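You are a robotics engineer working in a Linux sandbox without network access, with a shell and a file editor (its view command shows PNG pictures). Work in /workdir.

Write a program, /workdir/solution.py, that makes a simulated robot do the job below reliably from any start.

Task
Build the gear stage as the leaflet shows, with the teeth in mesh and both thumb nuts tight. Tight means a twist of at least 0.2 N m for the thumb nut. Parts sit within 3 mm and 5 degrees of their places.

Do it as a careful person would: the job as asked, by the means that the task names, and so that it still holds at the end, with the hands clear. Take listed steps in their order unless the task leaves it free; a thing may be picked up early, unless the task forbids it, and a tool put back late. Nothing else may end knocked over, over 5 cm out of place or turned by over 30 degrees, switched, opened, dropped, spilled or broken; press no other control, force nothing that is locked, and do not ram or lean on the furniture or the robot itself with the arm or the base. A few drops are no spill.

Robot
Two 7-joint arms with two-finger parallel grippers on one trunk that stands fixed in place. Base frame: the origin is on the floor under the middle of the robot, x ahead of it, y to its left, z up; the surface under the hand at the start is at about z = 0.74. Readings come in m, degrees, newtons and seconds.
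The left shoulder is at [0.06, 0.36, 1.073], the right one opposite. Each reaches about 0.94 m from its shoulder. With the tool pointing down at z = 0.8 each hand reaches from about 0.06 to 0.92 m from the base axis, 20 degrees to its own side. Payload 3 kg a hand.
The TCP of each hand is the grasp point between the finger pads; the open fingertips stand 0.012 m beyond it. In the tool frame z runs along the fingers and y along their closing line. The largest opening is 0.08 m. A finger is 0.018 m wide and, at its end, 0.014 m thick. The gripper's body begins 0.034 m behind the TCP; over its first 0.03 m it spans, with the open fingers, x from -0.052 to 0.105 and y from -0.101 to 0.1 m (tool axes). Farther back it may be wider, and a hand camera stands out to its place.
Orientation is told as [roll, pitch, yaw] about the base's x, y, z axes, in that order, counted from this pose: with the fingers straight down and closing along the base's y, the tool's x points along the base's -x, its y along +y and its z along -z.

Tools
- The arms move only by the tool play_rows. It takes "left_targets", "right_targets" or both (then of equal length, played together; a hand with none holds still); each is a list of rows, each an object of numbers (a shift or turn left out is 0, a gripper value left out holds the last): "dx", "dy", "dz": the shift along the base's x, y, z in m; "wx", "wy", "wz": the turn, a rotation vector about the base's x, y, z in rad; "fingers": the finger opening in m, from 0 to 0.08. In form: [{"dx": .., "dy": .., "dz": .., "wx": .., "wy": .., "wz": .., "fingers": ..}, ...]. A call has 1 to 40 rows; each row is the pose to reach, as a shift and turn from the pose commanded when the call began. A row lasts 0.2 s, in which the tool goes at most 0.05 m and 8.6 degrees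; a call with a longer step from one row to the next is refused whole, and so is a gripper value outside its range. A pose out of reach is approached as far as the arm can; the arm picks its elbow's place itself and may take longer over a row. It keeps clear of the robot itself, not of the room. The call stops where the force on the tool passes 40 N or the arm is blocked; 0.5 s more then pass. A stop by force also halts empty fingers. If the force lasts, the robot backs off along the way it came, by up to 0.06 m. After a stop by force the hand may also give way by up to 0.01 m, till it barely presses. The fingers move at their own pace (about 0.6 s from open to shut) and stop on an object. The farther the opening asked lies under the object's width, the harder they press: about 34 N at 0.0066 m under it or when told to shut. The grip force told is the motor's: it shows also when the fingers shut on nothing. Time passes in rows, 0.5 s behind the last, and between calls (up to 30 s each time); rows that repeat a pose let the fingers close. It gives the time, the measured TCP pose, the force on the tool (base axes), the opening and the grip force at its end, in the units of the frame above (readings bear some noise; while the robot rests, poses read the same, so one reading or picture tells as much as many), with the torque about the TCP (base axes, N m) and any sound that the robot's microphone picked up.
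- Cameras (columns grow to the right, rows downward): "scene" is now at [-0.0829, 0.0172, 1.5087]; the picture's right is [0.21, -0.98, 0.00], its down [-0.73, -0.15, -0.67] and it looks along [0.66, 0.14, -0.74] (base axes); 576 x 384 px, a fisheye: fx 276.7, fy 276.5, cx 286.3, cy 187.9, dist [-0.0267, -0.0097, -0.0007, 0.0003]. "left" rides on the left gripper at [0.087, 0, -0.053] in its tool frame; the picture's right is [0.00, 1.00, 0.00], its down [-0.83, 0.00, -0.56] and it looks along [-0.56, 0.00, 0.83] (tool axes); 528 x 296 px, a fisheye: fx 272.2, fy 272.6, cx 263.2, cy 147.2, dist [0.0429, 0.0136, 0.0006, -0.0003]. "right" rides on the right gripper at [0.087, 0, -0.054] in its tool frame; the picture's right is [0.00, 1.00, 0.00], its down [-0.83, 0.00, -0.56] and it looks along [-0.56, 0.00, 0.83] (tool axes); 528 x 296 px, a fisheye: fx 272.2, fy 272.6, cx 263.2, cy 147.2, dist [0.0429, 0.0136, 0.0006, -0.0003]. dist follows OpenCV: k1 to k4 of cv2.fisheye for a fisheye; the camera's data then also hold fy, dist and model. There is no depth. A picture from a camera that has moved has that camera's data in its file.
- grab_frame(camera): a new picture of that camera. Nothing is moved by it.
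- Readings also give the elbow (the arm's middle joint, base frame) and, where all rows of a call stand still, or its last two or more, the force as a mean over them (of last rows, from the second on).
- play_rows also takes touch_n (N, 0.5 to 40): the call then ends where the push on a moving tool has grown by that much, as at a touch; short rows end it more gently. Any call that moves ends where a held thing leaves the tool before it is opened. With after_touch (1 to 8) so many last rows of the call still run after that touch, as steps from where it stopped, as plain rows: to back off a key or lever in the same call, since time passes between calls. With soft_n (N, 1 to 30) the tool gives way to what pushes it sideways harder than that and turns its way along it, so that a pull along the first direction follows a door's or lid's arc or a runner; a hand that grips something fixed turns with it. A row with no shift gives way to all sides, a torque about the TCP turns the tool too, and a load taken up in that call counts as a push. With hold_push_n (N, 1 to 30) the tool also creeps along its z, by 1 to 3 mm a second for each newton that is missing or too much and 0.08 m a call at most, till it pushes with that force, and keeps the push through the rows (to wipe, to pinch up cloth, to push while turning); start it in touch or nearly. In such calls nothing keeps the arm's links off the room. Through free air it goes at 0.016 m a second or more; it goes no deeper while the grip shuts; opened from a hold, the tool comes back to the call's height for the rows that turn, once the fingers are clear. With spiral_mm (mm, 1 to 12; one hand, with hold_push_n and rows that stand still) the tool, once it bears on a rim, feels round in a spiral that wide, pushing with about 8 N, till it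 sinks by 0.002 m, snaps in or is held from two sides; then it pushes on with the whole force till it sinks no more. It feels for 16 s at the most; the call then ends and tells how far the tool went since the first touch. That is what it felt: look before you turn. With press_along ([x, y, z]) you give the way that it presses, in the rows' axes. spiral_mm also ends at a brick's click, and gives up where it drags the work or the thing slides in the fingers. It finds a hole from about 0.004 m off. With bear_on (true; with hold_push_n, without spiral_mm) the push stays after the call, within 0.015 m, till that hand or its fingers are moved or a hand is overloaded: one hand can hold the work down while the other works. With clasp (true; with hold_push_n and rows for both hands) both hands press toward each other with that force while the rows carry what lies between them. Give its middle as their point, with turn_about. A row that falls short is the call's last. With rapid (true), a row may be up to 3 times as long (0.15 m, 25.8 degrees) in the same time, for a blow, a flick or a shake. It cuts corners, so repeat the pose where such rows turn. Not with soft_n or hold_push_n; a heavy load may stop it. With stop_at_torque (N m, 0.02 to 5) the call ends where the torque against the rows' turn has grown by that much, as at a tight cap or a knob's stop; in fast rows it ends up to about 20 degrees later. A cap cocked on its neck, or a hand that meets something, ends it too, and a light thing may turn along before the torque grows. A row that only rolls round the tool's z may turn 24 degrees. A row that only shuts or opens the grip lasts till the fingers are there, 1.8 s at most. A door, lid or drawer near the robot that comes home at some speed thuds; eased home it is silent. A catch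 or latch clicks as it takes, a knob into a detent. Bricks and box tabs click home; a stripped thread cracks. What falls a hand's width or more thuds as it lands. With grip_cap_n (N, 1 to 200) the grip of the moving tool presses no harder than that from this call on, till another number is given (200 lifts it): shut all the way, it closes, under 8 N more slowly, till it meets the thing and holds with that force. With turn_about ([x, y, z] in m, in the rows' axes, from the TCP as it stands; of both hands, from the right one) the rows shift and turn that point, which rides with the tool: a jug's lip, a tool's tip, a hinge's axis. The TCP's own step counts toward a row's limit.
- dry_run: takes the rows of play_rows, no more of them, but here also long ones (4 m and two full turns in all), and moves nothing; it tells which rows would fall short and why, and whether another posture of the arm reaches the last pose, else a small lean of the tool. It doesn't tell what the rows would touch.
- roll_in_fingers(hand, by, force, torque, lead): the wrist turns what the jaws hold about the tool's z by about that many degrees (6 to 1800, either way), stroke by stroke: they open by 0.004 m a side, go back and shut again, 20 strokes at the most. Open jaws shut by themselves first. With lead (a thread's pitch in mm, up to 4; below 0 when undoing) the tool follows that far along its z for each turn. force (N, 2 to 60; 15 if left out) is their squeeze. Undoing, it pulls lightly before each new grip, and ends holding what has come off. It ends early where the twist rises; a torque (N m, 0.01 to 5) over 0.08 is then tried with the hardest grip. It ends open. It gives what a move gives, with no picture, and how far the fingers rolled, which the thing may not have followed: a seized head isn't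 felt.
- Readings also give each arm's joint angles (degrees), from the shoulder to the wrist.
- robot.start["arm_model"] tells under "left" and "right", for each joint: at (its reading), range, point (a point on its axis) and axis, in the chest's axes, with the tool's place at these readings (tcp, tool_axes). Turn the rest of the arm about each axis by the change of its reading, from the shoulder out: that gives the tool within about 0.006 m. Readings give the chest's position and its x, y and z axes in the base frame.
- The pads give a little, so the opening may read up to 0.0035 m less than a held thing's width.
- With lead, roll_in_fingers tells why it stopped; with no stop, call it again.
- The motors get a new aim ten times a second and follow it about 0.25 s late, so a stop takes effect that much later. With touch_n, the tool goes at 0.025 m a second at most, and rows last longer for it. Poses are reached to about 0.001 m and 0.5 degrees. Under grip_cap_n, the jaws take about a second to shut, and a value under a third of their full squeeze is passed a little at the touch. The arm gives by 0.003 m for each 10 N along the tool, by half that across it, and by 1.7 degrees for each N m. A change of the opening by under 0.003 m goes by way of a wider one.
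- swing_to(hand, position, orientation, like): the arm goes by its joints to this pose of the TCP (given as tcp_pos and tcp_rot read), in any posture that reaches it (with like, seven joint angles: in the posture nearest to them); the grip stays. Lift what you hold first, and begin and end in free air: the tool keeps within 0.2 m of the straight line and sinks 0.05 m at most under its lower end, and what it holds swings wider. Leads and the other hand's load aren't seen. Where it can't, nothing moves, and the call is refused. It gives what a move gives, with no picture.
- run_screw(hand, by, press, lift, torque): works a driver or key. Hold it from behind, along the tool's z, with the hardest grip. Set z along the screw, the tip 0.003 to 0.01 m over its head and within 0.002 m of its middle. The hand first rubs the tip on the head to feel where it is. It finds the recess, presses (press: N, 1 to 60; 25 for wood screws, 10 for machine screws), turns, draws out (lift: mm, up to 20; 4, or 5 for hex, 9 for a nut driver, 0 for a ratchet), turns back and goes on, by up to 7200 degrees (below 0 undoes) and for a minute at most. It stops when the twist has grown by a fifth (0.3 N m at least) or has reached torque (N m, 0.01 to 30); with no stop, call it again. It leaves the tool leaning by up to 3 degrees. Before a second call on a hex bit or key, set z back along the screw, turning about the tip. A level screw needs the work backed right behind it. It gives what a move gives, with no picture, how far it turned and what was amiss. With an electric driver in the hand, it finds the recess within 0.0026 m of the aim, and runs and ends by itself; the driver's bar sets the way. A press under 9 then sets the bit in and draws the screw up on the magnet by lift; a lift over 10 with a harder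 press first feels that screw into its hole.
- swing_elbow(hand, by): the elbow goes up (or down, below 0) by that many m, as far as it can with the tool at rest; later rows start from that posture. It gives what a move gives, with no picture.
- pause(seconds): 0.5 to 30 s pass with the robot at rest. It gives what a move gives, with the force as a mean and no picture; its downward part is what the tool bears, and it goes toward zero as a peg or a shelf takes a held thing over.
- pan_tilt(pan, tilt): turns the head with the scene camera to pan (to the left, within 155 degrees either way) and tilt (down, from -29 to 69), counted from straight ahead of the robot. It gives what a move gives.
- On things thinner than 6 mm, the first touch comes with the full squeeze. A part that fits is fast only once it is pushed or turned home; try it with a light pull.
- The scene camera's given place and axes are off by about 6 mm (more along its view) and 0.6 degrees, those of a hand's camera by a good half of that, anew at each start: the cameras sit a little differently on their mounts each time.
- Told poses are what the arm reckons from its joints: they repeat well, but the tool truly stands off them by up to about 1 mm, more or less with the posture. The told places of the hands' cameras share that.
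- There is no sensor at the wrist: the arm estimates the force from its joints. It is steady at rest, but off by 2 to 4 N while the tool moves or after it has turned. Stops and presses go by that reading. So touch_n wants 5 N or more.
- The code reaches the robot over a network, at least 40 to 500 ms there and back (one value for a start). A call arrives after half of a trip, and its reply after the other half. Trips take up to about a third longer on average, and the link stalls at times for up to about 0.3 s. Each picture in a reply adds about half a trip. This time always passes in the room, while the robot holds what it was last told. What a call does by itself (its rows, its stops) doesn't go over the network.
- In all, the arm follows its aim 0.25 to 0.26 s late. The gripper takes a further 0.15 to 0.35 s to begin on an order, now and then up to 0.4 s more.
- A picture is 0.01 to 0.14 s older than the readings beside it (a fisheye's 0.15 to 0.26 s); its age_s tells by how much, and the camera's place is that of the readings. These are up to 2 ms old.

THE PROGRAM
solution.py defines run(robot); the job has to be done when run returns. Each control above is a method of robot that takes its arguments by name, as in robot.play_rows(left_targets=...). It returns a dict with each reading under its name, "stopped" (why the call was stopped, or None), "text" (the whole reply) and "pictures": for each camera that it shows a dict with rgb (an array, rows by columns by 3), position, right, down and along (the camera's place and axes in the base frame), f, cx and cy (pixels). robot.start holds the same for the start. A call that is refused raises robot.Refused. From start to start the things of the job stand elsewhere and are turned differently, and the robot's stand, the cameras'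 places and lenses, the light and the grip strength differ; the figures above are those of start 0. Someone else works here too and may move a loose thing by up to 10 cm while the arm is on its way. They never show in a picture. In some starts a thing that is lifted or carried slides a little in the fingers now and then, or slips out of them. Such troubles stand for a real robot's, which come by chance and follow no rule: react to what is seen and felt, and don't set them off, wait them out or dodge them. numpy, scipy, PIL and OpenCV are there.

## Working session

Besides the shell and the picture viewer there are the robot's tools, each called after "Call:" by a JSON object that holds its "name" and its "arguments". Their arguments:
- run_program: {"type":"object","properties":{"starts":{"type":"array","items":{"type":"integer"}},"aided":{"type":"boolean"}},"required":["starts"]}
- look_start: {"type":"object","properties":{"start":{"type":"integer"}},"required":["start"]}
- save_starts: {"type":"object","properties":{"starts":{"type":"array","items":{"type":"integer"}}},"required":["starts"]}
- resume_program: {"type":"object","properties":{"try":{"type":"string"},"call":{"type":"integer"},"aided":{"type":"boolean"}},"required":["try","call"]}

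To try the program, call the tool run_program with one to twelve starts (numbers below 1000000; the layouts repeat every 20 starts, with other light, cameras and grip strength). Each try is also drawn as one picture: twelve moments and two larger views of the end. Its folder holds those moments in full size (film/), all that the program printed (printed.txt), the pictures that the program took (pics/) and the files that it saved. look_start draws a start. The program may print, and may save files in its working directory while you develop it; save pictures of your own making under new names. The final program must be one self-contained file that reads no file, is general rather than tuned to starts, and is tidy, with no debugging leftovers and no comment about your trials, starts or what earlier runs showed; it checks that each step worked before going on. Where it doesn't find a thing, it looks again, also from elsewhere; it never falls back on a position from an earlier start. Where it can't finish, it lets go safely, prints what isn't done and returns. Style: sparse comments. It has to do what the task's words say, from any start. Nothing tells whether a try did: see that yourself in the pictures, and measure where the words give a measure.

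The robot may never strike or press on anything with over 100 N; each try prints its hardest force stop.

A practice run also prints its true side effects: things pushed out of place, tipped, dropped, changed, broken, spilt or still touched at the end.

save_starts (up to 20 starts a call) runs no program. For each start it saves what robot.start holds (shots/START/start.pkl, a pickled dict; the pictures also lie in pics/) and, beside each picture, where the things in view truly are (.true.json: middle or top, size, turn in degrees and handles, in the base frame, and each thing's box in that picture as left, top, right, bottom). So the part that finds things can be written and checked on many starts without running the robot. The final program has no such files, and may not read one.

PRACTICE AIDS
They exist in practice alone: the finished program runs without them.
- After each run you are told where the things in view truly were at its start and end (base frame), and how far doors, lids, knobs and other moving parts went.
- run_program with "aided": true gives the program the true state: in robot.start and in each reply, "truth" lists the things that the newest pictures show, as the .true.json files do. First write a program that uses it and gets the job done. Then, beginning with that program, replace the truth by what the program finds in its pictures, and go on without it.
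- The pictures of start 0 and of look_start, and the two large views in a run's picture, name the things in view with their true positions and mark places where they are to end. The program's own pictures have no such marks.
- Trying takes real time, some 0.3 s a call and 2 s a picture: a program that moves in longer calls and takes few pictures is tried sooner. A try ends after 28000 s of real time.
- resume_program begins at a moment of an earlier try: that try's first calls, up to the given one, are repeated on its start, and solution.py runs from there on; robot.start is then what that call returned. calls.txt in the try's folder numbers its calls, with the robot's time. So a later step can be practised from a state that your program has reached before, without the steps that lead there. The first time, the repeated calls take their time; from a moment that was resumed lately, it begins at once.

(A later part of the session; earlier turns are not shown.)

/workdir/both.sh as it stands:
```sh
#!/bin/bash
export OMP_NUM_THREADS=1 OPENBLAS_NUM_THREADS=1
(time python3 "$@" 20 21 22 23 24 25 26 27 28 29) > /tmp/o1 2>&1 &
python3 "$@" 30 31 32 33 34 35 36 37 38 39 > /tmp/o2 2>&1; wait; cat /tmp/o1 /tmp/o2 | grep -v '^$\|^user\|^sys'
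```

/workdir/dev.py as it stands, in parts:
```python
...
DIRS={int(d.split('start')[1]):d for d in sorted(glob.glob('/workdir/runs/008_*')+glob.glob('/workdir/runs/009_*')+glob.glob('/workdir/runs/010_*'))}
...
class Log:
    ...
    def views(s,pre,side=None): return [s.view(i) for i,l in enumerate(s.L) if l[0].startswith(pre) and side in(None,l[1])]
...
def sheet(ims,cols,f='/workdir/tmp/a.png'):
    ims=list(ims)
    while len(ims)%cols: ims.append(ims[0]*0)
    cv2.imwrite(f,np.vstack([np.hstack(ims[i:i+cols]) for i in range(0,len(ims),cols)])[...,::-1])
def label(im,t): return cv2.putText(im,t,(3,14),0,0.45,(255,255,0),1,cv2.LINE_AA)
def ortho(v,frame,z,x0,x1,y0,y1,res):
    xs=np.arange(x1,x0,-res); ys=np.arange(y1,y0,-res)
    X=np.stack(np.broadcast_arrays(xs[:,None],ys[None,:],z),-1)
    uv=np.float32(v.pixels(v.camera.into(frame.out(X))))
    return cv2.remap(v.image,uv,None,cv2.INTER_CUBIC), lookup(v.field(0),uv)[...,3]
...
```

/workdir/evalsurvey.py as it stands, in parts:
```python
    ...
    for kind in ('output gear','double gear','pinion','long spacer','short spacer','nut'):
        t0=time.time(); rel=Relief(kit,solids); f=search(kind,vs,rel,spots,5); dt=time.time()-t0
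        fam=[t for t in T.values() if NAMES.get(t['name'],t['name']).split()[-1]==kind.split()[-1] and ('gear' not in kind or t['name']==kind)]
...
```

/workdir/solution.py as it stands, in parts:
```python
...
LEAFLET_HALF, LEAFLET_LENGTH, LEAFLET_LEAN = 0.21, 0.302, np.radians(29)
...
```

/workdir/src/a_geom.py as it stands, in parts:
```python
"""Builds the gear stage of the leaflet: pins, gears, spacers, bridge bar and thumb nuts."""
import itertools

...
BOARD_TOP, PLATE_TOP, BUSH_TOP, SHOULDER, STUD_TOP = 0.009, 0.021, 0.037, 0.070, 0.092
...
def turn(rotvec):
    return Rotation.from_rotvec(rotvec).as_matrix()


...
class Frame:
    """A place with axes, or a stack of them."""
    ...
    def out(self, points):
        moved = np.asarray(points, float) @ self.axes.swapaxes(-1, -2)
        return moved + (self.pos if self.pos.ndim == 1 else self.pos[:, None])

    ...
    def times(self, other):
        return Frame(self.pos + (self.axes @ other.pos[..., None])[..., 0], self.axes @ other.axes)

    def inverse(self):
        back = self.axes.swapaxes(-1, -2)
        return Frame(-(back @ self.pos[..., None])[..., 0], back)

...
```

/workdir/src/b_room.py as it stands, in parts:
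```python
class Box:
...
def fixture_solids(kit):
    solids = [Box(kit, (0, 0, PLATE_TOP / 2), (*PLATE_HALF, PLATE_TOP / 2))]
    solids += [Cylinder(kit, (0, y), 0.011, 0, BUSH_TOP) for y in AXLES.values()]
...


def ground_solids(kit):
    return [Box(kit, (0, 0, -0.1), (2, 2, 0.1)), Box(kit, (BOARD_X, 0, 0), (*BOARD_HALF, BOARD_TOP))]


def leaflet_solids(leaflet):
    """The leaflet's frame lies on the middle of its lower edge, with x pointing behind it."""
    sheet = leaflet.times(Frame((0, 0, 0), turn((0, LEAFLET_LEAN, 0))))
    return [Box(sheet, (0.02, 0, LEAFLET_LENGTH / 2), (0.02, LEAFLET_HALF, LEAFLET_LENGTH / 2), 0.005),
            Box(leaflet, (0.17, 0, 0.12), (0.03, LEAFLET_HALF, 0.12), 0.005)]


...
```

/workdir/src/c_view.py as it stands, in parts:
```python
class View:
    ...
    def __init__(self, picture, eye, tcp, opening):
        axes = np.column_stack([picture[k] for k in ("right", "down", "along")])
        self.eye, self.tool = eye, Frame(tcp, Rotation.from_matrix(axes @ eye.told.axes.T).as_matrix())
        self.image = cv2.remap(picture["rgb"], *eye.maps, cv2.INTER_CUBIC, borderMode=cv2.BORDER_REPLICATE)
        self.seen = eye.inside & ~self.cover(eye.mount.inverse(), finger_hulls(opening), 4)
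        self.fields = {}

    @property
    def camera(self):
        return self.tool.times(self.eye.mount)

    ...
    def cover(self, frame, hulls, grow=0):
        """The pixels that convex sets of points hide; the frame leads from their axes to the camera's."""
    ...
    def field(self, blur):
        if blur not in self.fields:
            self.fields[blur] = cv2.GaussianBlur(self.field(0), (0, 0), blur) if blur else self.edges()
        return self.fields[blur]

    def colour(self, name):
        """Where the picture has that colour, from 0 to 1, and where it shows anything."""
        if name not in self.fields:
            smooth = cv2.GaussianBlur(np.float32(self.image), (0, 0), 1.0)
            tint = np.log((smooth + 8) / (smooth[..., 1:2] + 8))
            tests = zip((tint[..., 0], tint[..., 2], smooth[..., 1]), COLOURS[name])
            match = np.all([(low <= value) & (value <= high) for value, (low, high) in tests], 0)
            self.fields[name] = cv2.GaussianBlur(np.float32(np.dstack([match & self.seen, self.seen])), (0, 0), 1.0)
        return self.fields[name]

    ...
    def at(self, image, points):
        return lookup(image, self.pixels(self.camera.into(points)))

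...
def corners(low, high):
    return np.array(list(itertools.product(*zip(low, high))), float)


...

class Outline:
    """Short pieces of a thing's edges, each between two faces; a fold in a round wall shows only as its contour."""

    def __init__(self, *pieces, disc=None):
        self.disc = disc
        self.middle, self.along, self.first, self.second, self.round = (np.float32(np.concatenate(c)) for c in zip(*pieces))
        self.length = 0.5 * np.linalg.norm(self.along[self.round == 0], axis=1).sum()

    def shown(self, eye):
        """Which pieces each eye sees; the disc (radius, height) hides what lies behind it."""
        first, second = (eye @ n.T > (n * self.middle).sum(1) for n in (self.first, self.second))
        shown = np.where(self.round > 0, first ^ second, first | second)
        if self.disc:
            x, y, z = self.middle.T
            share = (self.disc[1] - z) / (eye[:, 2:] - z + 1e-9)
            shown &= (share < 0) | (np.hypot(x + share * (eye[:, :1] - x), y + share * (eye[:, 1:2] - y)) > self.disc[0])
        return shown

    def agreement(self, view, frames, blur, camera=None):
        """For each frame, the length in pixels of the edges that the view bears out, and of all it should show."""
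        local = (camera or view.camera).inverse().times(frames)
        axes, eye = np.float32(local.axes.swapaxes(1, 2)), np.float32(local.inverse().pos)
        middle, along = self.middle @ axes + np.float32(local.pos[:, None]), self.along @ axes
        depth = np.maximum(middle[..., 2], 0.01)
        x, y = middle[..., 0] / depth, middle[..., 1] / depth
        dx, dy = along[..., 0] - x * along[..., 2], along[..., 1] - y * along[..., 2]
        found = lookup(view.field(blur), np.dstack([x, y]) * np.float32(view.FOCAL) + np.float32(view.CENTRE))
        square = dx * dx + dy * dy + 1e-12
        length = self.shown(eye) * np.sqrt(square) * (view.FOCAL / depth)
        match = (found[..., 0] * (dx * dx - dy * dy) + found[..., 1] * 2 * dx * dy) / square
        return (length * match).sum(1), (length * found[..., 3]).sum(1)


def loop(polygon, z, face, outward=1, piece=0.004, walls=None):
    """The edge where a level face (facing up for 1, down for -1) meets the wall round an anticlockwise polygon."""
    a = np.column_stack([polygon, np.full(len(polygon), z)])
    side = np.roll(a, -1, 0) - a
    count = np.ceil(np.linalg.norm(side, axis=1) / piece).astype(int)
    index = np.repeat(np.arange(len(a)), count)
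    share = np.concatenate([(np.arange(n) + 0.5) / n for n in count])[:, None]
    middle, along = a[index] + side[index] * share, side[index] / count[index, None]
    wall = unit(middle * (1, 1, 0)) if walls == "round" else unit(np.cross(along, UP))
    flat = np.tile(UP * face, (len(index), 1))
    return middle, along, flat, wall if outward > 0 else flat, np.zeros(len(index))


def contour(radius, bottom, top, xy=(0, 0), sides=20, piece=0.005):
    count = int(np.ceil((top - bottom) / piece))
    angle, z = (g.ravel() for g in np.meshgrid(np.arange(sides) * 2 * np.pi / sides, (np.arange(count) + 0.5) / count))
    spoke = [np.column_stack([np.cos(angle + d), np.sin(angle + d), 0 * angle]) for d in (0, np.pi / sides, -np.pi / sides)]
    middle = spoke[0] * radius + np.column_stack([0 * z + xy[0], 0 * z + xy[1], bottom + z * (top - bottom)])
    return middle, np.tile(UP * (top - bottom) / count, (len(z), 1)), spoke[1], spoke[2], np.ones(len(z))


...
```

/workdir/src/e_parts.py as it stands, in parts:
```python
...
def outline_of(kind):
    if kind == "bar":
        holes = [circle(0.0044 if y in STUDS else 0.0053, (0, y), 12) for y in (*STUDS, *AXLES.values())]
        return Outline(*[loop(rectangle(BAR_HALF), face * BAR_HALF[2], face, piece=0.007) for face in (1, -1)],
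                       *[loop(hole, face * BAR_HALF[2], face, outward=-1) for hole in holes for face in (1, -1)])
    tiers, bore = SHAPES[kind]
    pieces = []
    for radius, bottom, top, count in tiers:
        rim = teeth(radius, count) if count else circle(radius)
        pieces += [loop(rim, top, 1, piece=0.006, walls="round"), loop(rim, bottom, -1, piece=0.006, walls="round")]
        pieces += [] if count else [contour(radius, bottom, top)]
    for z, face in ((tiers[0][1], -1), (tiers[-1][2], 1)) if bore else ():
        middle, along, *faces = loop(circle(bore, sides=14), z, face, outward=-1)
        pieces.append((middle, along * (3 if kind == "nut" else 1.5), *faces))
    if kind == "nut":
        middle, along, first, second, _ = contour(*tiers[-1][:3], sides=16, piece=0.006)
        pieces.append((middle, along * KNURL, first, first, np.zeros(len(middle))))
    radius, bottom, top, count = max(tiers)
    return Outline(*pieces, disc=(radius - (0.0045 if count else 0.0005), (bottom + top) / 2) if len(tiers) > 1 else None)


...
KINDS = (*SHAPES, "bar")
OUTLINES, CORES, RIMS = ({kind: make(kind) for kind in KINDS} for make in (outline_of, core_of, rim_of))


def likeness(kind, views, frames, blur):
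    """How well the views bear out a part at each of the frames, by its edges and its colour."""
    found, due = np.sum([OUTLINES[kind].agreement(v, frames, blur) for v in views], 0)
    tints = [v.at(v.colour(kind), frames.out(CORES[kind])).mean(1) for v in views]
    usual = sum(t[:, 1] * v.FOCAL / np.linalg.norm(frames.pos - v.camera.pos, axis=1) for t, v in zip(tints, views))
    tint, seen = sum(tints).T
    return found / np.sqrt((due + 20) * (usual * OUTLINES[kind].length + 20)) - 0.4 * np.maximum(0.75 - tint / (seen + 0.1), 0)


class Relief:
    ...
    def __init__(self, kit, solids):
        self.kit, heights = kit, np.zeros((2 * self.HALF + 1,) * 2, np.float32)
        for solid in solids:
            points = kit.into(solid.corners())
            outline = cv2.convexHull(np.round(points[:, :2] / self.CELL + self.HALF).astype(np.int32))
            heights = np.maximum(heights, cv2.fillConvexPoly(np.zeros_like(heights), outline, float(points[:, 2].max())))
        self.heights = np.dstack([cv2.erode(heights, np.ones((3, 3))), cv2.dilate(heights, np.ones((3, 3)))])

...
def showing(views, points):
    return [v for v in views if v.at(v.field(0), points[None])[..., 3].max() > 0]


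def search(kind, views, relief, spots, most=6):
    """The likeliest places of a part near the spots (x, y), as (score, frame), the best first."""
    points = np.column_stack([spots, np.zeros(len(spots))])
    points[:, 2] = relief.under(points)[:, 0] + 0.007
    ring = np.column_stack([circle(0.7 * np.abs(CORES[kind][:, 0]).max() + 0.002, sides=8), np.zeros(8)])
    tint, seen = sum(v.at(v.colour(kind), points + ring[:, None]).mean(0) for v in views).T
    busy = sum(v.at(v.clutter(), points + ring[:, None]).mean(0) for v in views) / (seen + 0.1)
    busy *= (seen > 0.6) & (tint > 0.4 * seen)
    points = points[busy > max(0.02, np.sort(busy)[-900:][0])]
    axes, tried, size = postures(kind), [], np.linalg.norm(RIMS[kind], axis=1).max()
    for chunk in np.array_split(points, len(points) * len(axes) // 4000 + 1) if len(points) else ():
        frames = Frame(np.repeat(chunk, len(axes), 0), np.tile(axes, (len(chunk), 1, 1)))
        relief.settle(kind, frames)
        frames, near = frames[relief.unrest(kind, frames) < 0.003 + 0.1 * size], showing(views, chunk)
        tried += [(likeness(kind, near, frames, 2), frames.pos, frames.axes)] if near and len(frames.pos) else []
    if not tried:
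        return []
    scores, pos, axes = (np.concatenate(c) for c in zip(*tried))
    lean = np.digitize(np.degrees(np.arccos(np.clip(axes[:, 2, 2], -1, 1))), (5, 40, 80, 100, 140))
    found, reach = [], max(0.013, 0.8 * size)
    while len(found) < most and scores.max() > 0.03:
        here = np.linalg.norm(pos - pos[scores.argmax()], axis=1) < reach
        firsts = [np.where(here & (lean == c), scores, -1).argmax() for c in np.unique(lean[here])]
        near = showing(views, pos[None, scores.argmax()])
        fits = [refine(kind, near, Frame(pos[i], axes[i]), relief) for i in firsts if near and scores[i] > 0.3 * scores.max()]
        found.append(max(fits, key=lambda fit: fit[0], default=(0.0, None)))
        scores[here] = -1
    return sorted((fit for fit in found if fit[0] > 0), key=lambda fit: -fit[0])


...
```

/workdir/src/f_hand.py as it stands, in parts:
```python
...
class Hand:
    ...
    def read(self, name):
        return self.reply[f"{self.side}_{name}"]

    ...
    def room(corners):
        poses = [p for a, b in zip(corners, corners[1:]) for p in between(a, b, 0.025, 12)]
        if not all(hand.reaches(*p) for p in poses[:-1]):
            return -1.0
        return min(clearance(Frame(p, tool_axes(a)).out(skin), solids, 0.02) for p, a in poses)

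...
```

```bash
cd /workdir && python3 - <<'E'
s=open('src/c_view.py').read()
s=s.replace('''        self.fields = {}

''','''        self.open, self.fields = self.seen, {}

    def without(self, solids):
        """This view with the known things blanked out."""
        rest = copy.copy(self)
        rest.seen = self.seen & ~self.cover(self.camera.inverse(), [s.corners() for s in solids], 1)
        rest.fields = {0: self.field(0) * rest.seen[..., None]}
        return rest

''')
s=s.replace('''"""Where the picture has that colour, from 0 to 1, and where it shows anything."""''','''"""Three layers: where the picture has that colour, where it counts, and where it shows the room."""''')
s=s.replace("np.dstack([match & self.seen, self.seen])","np.dstack([match & self.seen, self.seen, self.open])")
s=s.replace('''    def agreement(self, view, frames, blur, camera=None):''','''    def thinned(self, stride):
        return Outline([c[::stride] for c in (self.middle, self.along * stride, self.first, self.second, self.sort)], disc=self.disc)

    def agreement(self, view, frames, blur, camera=None):''')
s=s.replace("self.round = (np","self.sort = (np").replace("self.along[self.round == 0]","self.along[self.sort != ROUND]").replace("np.where(self.round > 0,","np.where(self.sort == ROUND,")
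s=s.replace('''        return (length * match).sum(1)''','''        if blur > 1 and TOOTHED in self.sort:
            mixed = found[..., 2] - np.hypot(found[..., 0], found[..., 1])
            match = np.where(self.sort == TOOTHED, 0.5 * match + MIX * mixed, match)
        return (length * match).sum(1)''')
s=s.replace('''class Outline:''','''MIX=1.0
PLAIN, ROUND, TOOTHED = range(3)


class Outline:''')
s=s.replace("outward=1, piece=0.004, walls=None):","outward=1, piece=0.004, sort=PLAIN):").replace('''if walls == "round" else''','''if sort == TOOTHED else''').replace("else flat, np.zeros(len(index))","else flat, np.full(len(index), sort)").replace("spoke[2], np.ones(len(z))","spoke[2], np.full(len(z), ROUND)")
open('src/c_view.py','w').write(s)
s=open('src/e_parts.py').read()
s=s.replace('walls="round"','sort=TOOTHED if count else PLAIN')
s=s.replace("def likeness(kind, views, frames, blur):","def likeness(kind, views, frames, blur):")
s=s.replace("    found, due = np.sum([OUTLINES[kind].agreement(v, frames, blur) for v in views], 0)","    found, due = np.sum([(SKETCHES if blur > 1.5 else OUTLINES)[kind].agreement(v, frames, blur) for v in views], 0)")
s=s.replace("usual = sum(t[:, 1] *","usual = sum(t[:, 2] *").replace("tint, seen = sum(tints).T","tint, seen, _ = sum(tints).T")
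s=s.replace("tint, seen = sum(v.at(v.colour","tint, seen, _ = sum(v.at(v.colour")
s=s.replace('''for make in (outline_of, core_of, rim_of))
''','''for make in (outline_of, core_of, rim_of))
SKETCHES = {kind: outline.thinned(3) for kind, outline in OUTLINES.items()}
''')
s=s.replace('''    return [v for v in views if v.at(v.field(0), points[None])[..., 3].max() > 0]''','''    return [v for v in views if v.at(np.uint8(v.open), points[None]).any()]''')
open('src/e_parts.py','w').write(s)
s=open('src/a_geom.py').read()
s=s.replace("import itertools","import copy\nimport itertools"); open('src/a_geom.py','w').write(s)
s=open('src/b_room.py').read()
s=s.replace('''def ground_solids''','''def prints(kit):
    """The motor label and the lettering on the board."""
    return [Box(kit, (-0.0318, 0.0435, PLATE_TOP), (0.008, 0.02, 0)), Box(kit, (-0.07, 0.26, BOARD_TOP), (0.009, 0.047, 0))]


def ground_solids''')
open('src/b_room.py','w').write(s)
s=open('evalsurvey.py').read()
s=s.replace("f=search(kind,vs,rel,spots,5)","vm=[v.without(solids[1:len(fixture_solids(kit))]+solids[len(fixture_solids(kit))+1:]+prints(kit)+leaflet_solids(G.leaf)[:1]) for v in vs]; f=search(kind,vm,rel,spots,4)")
open('evalsurvey.py','w').write(s)
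E
OMP_NUM_THREADS=1 timeout 500 python3 evalsurvey.py 27 23
```

```text
27 nut [ 0.14 -0.33  0.01] 53 views 4 s 0.36 false 0.39 [-37.7   16.41  33.45]
23 double gear [0.1  0.34 0.02] 10 views 3 s 0.35 false 0.42 [178.87  -3.17  37.57]
23 nut [0.2  0.01 0.01] 13 views 4 s 0.00 false 0.44 [-94.93 -90.37  15.34]
pinion        2 score [0.22 0.25 0.35] false [0. 0. 0.] t 1.3 err [0.63 0.9 ]
double gear   2 score [0.3  0.3  0.32] false [0.33 0.4  0.42] t 6.8 err [1.93 2.49]
output gear   2 score [0.37 0.37 0.39] false [0.06 0.1  0.11] t 2.7 err [0.7  0.84]
short spacer  4 score [0.51 0.52 0.58] false [0.24 0.48 0.48] t 0.9 err [0.9  1.33]
long spacer   2 score [0.49 0.51 0.59] false [0.2  0.36 0.4 ] t 1.1 err [0.75 0.93]
nut           4 score [0.   0.11 0.47] false [0.42 0.44 0.44] t 4.6 err [ 1.1  69.65]
```

```bash
cd /workdir && python3 - <<'E'
s=open('src/c_view.py').read()
old=s[s.index("        match = (found[..., 0]"):s.index("def loop(")]
new='''        cos, sin = (dx * dx - dy * dy) / square, 2 * dx * dy / square
        match = found[..., 0] * cos + found[..., 1] * sin
        if blur > 1 and TOOTHED in self.sort:
            mixed = found[..., 2] - np.hypot(found[..., 0], found[..., 1])
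            match = np.where(self.sort == TOOTHED, 0.5 * match + MIX * mixed, match)
        return [part.sum(1) - self.balance * np.hypot((part * cos).sum(1), (part * sin).sum(1))
                for part in (length * match, length * found[..., 3])]


'''
s=s.replace(old,new)
s=s.replace('''    def __init__(self, *pieces, disc=None):
        self.disc = disc
''','''    def __init__(self, *pieces, disc=None, balance=0.0):
        self.disc, self.balance = disc, balance
''').replace("disc=self.disc)","disc=self.disc, balance=self.balance)")
open('src/c_view.py','w').write(s)
s=open('src/e_parts.py').read()
s=s.replace("if len(tiers) > 1 else None)","if len(tiers) > 1 else None, balance=0.8 * (bore > 0))")
open('src/e_parts.py','w').write(s)
E
./both.sh evalsurvey.py
```

```text
22 pinion [ 0.19 -0.08  0.01] 35 views 5 s 0.12 false 0.00 
24 double gear [0.04 0.33 0.02] 14 views 2 s 0.18 false 0.05 [ 20.76 318.24  37.02]
25 output gear [ 0.17 -0.31  0.02] 0 views 3 s 0.17 false 0.01 [ 153.95 -294.6    23.08]
25 pinion [0.29 0.26 0.01] 0 views 3 s 0.07 false 0.00 
26 output gear [ 0.02 -0.23  0.02] 0 views 2 s 0.17 false 0.04 [  11.96 -218.15   39.81]
26 double gear [0.21 0.3  0.02] 10 views 3 s 0.09 false 0.05 [227.17 319.5   29.63]
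26 pinion [-0.04  0.32  0.01] 34 views 2 s 0.15 false 0.00 
27 pinion [0.18 0.13 0.01] 0 views 5 s 0.15 false 0.00 
28 nut [0.2  0.02 0.01] 13 views 4 s 0.25 false 0.21 [-170.2  -403.59   13.87]
29 double gear [0.28 0.25 0.01] 0 views 3 s 0.06 false 0.06 [-117.85  138.17   12.36]
pinion        10 score [0.07 0.11 0.27] false [0. 0. 0.] t 0.8 err [1.06 2.68]
double gear   10 score [0.06 0.09 0.27] false [0.05 0.07 0.08] t 6.7 err [2.06 3.82]
output gear   10 score [0.17 0.17 0.35] false [0.03 0.04 0.04] t 2.2 err [1.06 1.69]
short spacer  20 score [0.43 0.44 0.49] false [0.   0.1  0.11] t 0.9 err [1.34 2.15]
long spacer   10 score [0.3  0.41 0.54] false [0.   0.01 0.11] t 1.2 err [0.84 1.73]
nut           20 score [0.24 0.27 0.44] false [0.2  0.27 0.27] t 4.5 err [1.14 2.19]
real	2m44.090s
30 nut [ 0.17 -0.21  0.02] 0 views 4 s 0.34 false 0.31 [-172.46 -383.71   13.21]
30 nut [ 0.16 -0.3   0.02] 0 views 4 s 0.31 false 0.31 [-172.46 -383.71   13.21]
31 pinion [0.07 0.31 0.01] 0 views 4 s 0.18 false 0.00 
34 output gear [ 0.04 -0.34  0.02] 11 views 2 s 0.17 false 0.03 [  21.09 -315.33   23.51]
35 double gear [0.3  0.31 0.01] 0 views 2 s 0.14 false 0.04 [338.13 313.27  12.54]
38 pinion [0.17 0.07 0.01] 0 views 5 s 0.19 false 0.00 
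pinion        10 score [0.18 0.19 0.34] false [0. 0. 0.] t 0.8 err [1.19 1.51]
double gear   10 score [0.14 0.22 0.37] false [0.06 0.09 0.2 ] t 6.4 err [1.33 2.07]
output gear   10 score [0.17 0.24 0.26] false [0.03 0.05 0.1 ] t 2.6 err [0.96 1.75]
short spacer  20 score [0.38 0.45 0.5 ] false [0.   0.01 0.14] t 0.7 err [1.16 2.47]
long spacer   10 score [0.38 0.48 0.54] false [0. 0. 0.] t 1.0 err [1.11 1.55]
nut           20 score [0.31 0.32 0.47] false [0.22 0.24 0.31] t 4.5 err [1.41 2.09]
```

```bash
cd /workdir
cat > /tmp/t.py <<'E'
import sys; sys.path.insert(0,'/workdir')
from dev import *
ims=[]
for k in sorted(DIRS):
    G=Log(k); S=G.leaf.times(Frame((0,0,0),turn((0,LEAFLET_LEAN-np.pi/2,0))))
    acc=0;W=0
    for v in G.views(('mid2','high','mid1')):
        im,w=ortho(v,S,0,-0.02,0.32,-0.22,0.22,0.00115); w=w**4/np.linalg.norm(v.camera.pos-G.leaf.pos)**6; acc=acc+im*w[...,None]; W=W+w[...,None]
    ims.append(label(np.uint8(acc/(W+1e-6)),str(k)))
sheet(ims,4)
E
python3 /tmp/t.py
```

```text
(no output)
```

View /workdir/tmp/a.png

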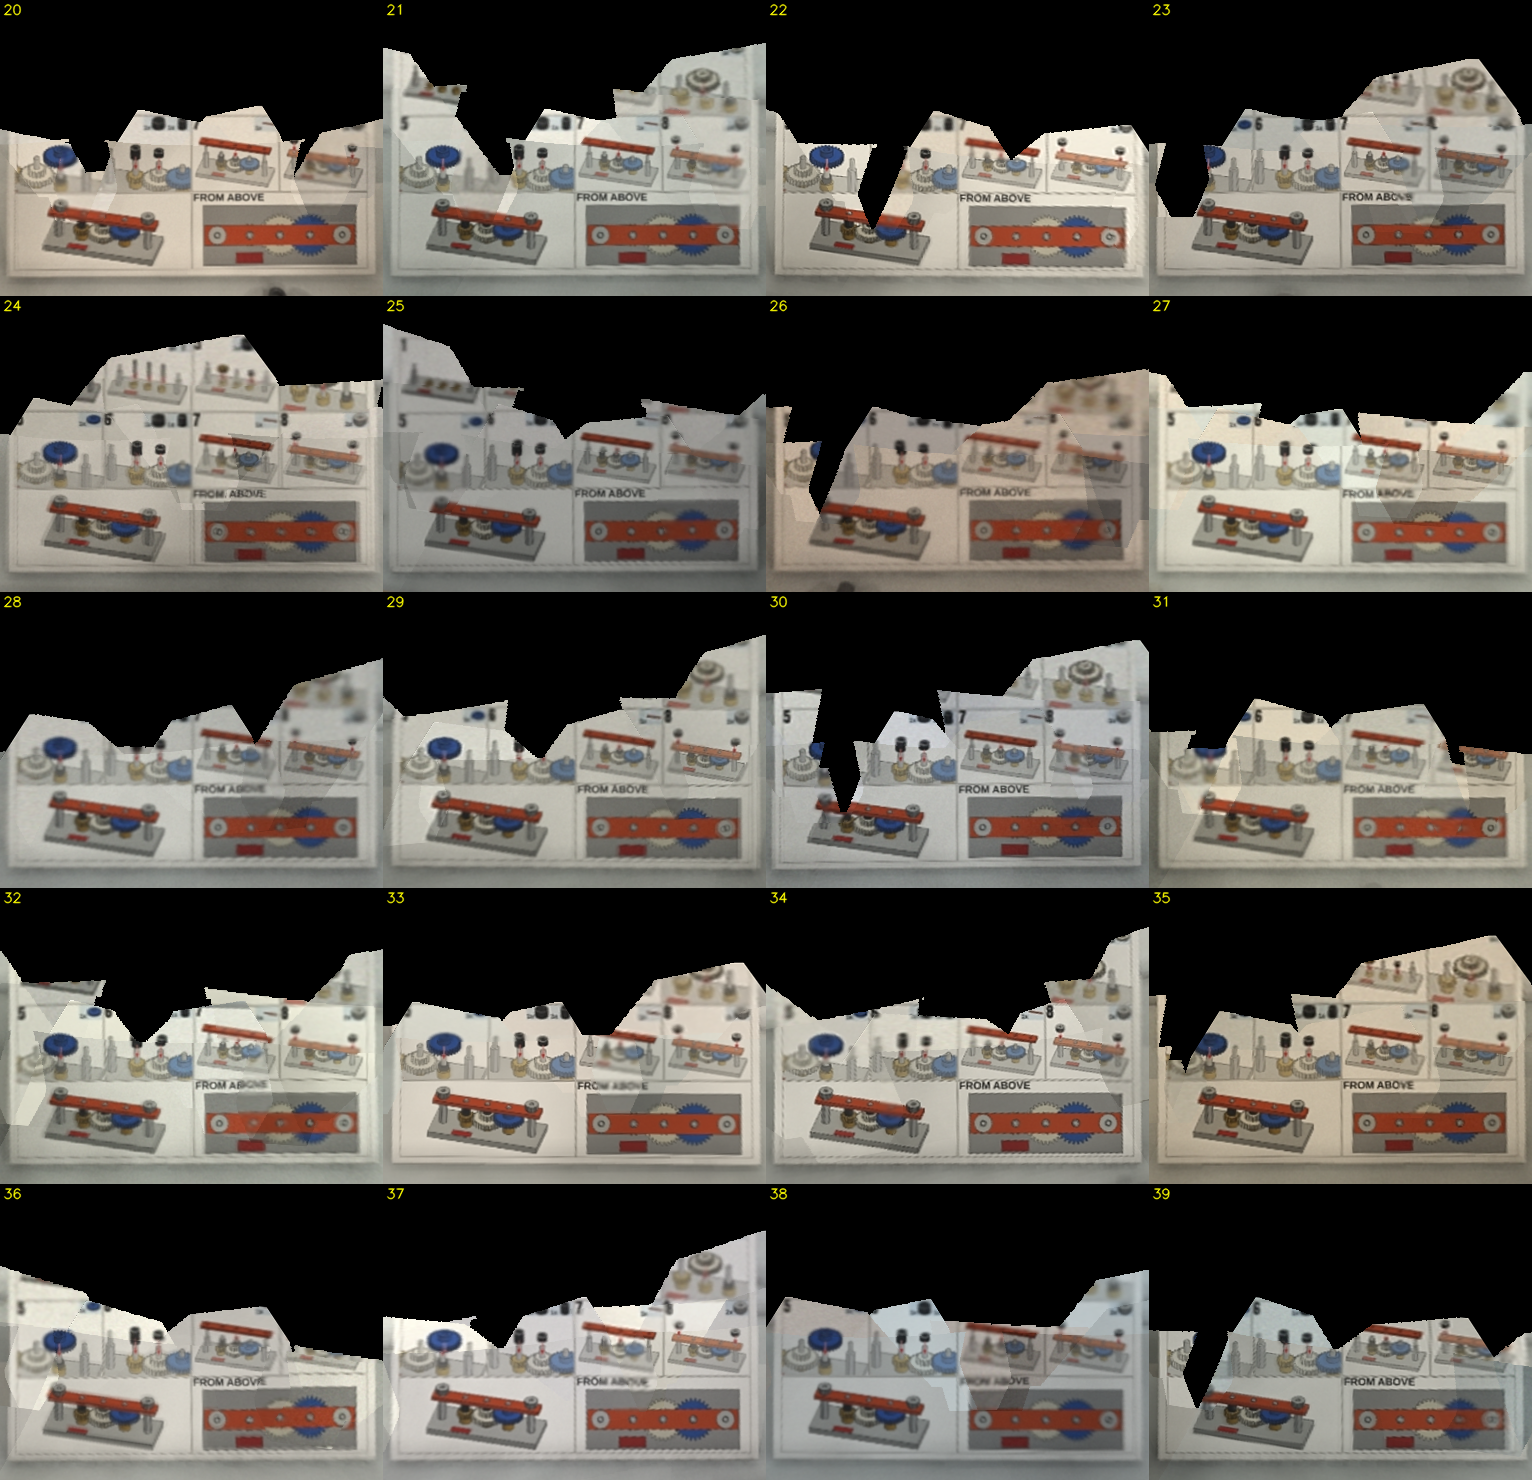

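```bash
cd /workdir && ls -la . src && cat src/a_geom.py src/b_room.py
```

```text
.:
total 104
drwxr-xr-x  8 agent agent  4096 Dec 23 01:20 .
drwxr-xr-x 22 root  root   4096 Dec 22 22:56 ..
-rwxr-xr-x  1 agent agent   240 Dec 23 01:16 both.sh
-rw-r--r--  1 agent agent   572 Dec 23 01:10 calall.py
-rw-r--r--  1 agent agent  6061 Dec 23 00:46 collect.py
-rw-r--r--  1 agent agent  3843 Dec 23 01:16 dev.py
-rw-r--r--  1 agent agent  1590 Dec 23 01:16 evalclose.py
-rw-r--r--  1 agent agent  1834 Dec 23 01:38 evalsurvey.py
-rw-r--r--  1 agent agent  2150 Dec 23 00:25 lib0.py
-rw-r--r--  1 agent agent   367 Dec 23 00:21 mont.py
drwxr-xr-x  2 agent agent  4096 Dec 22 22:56 pics
drwxr-xr-x 27 agent agent  4096 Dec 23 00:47 runs
-rw-r--r--  1 agent agent   388 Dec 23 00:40 sheet.py
drwxr-xr-x 22 agent agent  4096 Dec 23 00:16 shots
-rw-r--r--  1 agent agent   764 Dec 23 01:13 showclose.py
-rw-r--r--  1 agent agent 18777 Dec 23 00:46 solution.py
drwxr-xr-x  2 agent agent  4096 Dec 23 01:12 src
drwxr-xr-x  3 agent agent  4096 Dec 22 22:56 start0
drwxr-xr-x  2 agent agent  4096 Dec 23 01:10 tmp
-rw-r--r--  1 agent agent  1400 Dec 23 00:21 vis0.py

src:
total 56
drwxr-xr-x 2 agent agent  4096 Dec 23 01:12 .
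drwxr-xr-x 8 agent agent  4096 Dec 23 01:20 ..
-rw-r--r-- 1 agent agent  4064 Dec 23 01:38 a_geom.py
-rw-r--r-- 1 agent agent  4546 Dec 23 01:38 b_room.py
-rw-r--r-- 1 agent agent 10429 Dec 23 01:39 c_view.py
-rw-r--r-- 1 agent agent  1578 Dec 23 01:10 d_kit.py
-rw-r--r-- 1 agent agent  9186 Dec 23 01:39 e_parts.py
-rw-r--r-- 1 agent agent  5578 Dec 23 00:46 f_hand.py
"""Builds the gear stage of the leaflet: pins, gears, spacers, bridge bar and thumb nuts."""
import copy
import itertools

import cv2
import numpy as np
from scipy import ndimage
from scipy.spatial.transform import Rotation

MM = 1e-3
UP = np.array([0.0, 0.0, 1.0])
TOOL_DOWN = np.diag([-1.0, 1.0, -1.0])
CAMERA_PLACE = (0.0866, 0.0, -0.0535)

# The kit, in the frame of the gear plate: origin on the table under its middle, y toward the motor label.
TABLE_Z = 0.74
BOARD_TOP, PLATE_TOP, BUSH_TOP, SHOULDER, STUD_TOP = 0.009, 0.021, 0.037, 0.070, 0.092
PIN_FOOT, PIN_TOP, HOLDER_TOP, BAR_REST = 0.023, 0.081, 0.029, 0.021
BOARD_X, BOARD_HALF, PLATE_HALF = 0.05, (0.14, 0.32), (0.042, 0.108)
AXLES = {"motor": 0.042, "middle": 0.0, "output": -0.042}
STUDS = (0.088, -0.088)
HOLDERS = [(0.135, 0.17), (0.135, 0.22), (0.135, 0.27)]
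BAR_X, BAR_HALF = 0.13, (0.014, 0.106, 0.004)
LEAFLET_HALF, LEAFLET_LENGTH, LEAFLET_LEAN = 0.21, 0.302, np.radians(29)

# Round parts as tiers of (radius, bottom, top, teeth) about their middle, and the radius of the bore.
SHAPES = {
    "pin": ([(0.005, -0.029, 0.029, 0)], 0.0),
    "pinion": ([(0.016, -0.005, 0.005, 14)], 0.0052),
    "double gear": ([(0.030, -0.0105, -0.0005, 28), (0.016, -0.0005, 0.0105, 14)], 0.0052),
    "output gear": ([(0.030, -0.0105, -0.0005, 28), (0.0115, -0.0005, 0.0105, 0)], 0.0052),
    "short spacer": ([(0.009, -0.0055, 0.0055, 0)], 0.0054),
    "long spacer": ([(0.009, -0.011, 0.011, 0)], 0.0054),
    "nut": ([(0.0087, -0.008, -0.003, 0), (0.0128, -0.003, 0.008, 0)], 0.0041),
}

# Colours as ranges of log(red / green), log(blue / green) and green.
STEEL, BLACK = ((-0.12, 0.13), (-0.22, 0.12), (45, 255)), ((-0.15, 0.15), (-0.2, 0.2), (0, 78))
COLOURS = {
    "pin": STEEL, "nut": STEEL, "short spacer": BLACK, "long spacer": BLACK,
    "pinion": ((0.0, 0.6), (-1.8, -0.5), (10, 255)),
    "double gear": ((-0.1, 0.15), (-0.3, 0.05), (80, 255)),
    "output gear": ((-1.4, -0.36), (0.33, 1.4), (0, 255)),
    "bar": ((0.55, 1.6), (-1.8, -0.25), (0, 255)),
    "board": ((-0.36, -0.09), (-0.03, 0.26), (40, 180)),
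}


def unit(v):
    v = np.asarray(v, float)
    return v / (np.linalg.norm(v, axis=-1, keepdims=True) + 1e-12)


def turn(rotvec):
    return Rotation.from_rotvec(rotvec).as_matrix()


def yawed(degrees):
    return turn(np.multiply.outer(np.radians(degrees), UP))


def tool_axes(angles):
    """Tool axes for (roll, pitch, yaw) in degrees."""
    return Rotation.from_euler("xyz", angles, degrees=True).as_matrix() @ TOOL_DOWN


def angle_between(a, b):
    return float(np.degrees(np.arccos(np.clip(unit(a) @ unit(b), -1, 1))))


def axes_along(z):
    """Some right-handed axes whose third is z."""
    x = unit(np.cross([0.0, 1.0, 0.0] if abs(z[1]) < 0.9 else [1.0, 0.0, 0.0], z))
    return np.column_stack([x, np.cross(z, x), z])


class Frame:
    """A place with axes, or a stack of them."""

    def __init__(self, pos, axes=np.eye(3)):
        self.pos, self.axes = np.array(pos, float), np.array(axes, float)

    def __getitem__(self, index):
        return Frame(self.pos[index], self.axes[index])

    def out(self, points):
        moved = np.asarray(points, float) @ self.axes.swapaxes(-1, -2)
        return moved + (self.pos if self.pos.ndim == 1 else self.pos[:, None])

    def into(self, points):
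        return (np.asarray(points, float) - self.pos) @ self.axes

    def times(self, other):
        return Frame(self.pos + (self.axes @ other.pos[..., None])[..., 0], self.axes @ other.axes)

    def inverse(self):
        back = self.axes.swapaxes(-1, -2)
        return Frame(-(back @ self.pos[..., None])[..., 0], back)

    def nudged(self, change):
        """Shifted and turned by (x, y, z, rotation vector), both along the outer axes."""
        change = np.asarray(change, float)
        return Frame(self.pos + change[..., :3], turn(change[..., 3:6]) @ self.axes)

    @property
    def axis(self):
        return self.axes[..., 2]

    @property
    def yaw(self):
        return float(np.degrees(np.arctan2(self.axes[1, 0], self.axes[0, 0])))


class Box:
    def __init__(self, frame, middle, half, margin=0.0):
        self.frame, self.half, self.margin = frame.times(Frame(middle)), np.array(half, float), margin
        self.reach = np.linalg.norm(half)

    def excess(self, local):
        return np.abs(local) - self.half

    def corners(self):
        return self.frame.out(corners(-self.half, self.half))

    def distance(self, points):
        q = self.excess(self.frame.into(points))
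        return np.linalg.norm(np.maximum(q, 0), axis=-1) + np.minimum(q.max(-1), 0) - self.margin


class Cylinder(Box):
    def __init__(self, frame, xy, radius, bottom, top, margin=0.0):
        super().__init__(frame, (*xy, (bottom + top) / 2), (radius, (top - bottom) / 2), margin)

    def excess(self, local):
        return np.stack([np.hypot(local[..., 0], local[..., 1]), np.abs(local[..., 2])], -1) - self.half

    def corners(self):
        return self.frame.out([(*xy, z * self.half[1]) for xy in circle(self.half[0], sides=16) for z in (-1, 1)])


def solids_of(kind, frame):
    if kind == "bar":
        return [Box(frame, (0, 0, 0), BAR_HALF)]
    return [Cylinder(frame, (0, 0), r, bottom, top) for r, bottom, top, _ in SHAPES[kind][0]]


def fixture_solids(kit):
    solids = [Box(kit, (0, 0, PLATE_TOP / 2), (*PLATE_HALF, PLATE_TOP / 2))]
    solids += [Cylinder(kit, (0, y), 0.011, 0, BUSH_TOP) for y in AXLES.values()]
    solids += [Cylinder(kit, (0, y), r, 0, top) for y in STUDS for r, top in ((0.008, SHOULDER), (0.004, STUD_TOP))]
    solids += [Cylinder(kit, xy, 0.012, 0, HOLDER_TOP) for xy in HOLDERS]
    return solids + [Box(kit, (BAR_X, y, BAR_REST / 2), (0.026, 0.005, BAR_REST / 2)) for y in (-0.06, 0.06)]


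def prints(kit):
    """The motor label and the lettering on the board."""
    return [Box(kit, (-0.0318, 0.0435, PLATE_TOP), (0.008, 0.02, 0)), Box(kit, (-0.07, 0.26, BOARD_TOP), (0.009, 0.047, 0))]


def ground_solids(kit):
    return [Box(kit, (0, 0, -0.1), (2, 2, 0.1)), Box(kit, (BOARD_X, 0, 0), (*BOARD_HALF, BOARD_TOP))]


def leaflet_solids(leaflet):
    """The leaflet's frame lies on the middle of its lower edge, with x pointing behind it."""
    sheet = leaflet.times(Frame((0, 0, 0), turn((0, LEAFLET_LEAN, 0))))
    return [Box(sheet, (0.02, 0, LEAFLET_LENGTH / 2), (0.02, LEAFLET_HALF, LEAFLET_LENGTH / 2), 0.005),
            Box(leaflet, (0.17, 0, 0.12), (0.03, LEAFLET_HALF, 0.12), 0.005)]


def box_skin(low, high, spacing):
    ticks = [np.linspace(a, b, int(np.ceil((b - a) / spacing)) + 1) for a, b in zip(low, high)]
    points = np.stack(np.meshgrid(*ticks, indexing="ij"), -1).reshape(-1, 3)
    return points[(np.isclose(points, low) | np.isclose(points, high)).any(1)]


def round_skin(radius, bottom, top, spacing):
    a = np.linspace(0, 2 * np.pi, int(2 * np.pi * radius / spacing) + 4)
    z = np.linspace(bottom, top, int((top - bottom) / spacing) + 2)
    return np.array([(radius * np.cos(t), radius * np.sin(t), h) for t in a for h in z])


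def body_skin(spacing):
    """Points on the gripper's body, its camera and the wrist, in the tool frame."""
    camera = box_skin((-0.0135, -0.021, -0.0135), (0.0135, 0.021, 0.0135), spacing) @ turn((0, np.radians(-34), 0)).T
    lump = box_skin((0.0, -0.025, -0.16), (0.10, 0.025, -0.112), 0.015) @ yawed(135).T
    return np.vstack([
        box_skin((-0.022, -0.102, -0.042), (0.022, 0.102, -0.036), spacing),
        box_skin((-0.028, -0.104, -0.125), (0.028, 0.104, -0.046), 2 * spacing),
        box_skin((-0.053, -0.019, -0.086), (-0.03, 0.019, -0.045), spacing),
        box_skin((0.03, -0.006, -0.10), (0.08, 0.006, -0.068), spacing),
        camera + (0.094, 0, -0.068), lump,
        round_skin(0.05, -0.16, -0.10, 0.015), round_skin(0.068, -0.29, -0.165, 0.02)])


def finger_skin(narrow, wide):
    """Points on the room that the fingers sweep between two openings."""
    a, b = narrow / 2, wide / 2
    one = np.vstack([box_skin((-0.009, a, -0.009), (0.009, b + 0.0145, 0.012), 0.003),
                     box_skin((-0.0105, a + 0.004, -0.022), (0.0105, b + 0.021, -0.011), 0.004),
                     box_skin((-0.0105, a + 0.004, -0.037), (0.0105, b + 0.027, -0.022), 0.004)])
    return np.vstack([one, one * (1, -1, 1)])


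BODY, COARSE_BODY = body_skin(0.004), body_skin(0.008)


def clearance(points, solids, enough=0.05):
    middle = points.mean(0)
    spread = np.linalg.norm(points - middle, axis=1).max()
    near = [s for s in solids if s.distance(middle) < spread + enough]
    return min([enough] + [s.distance(points).min() for s in near])
```

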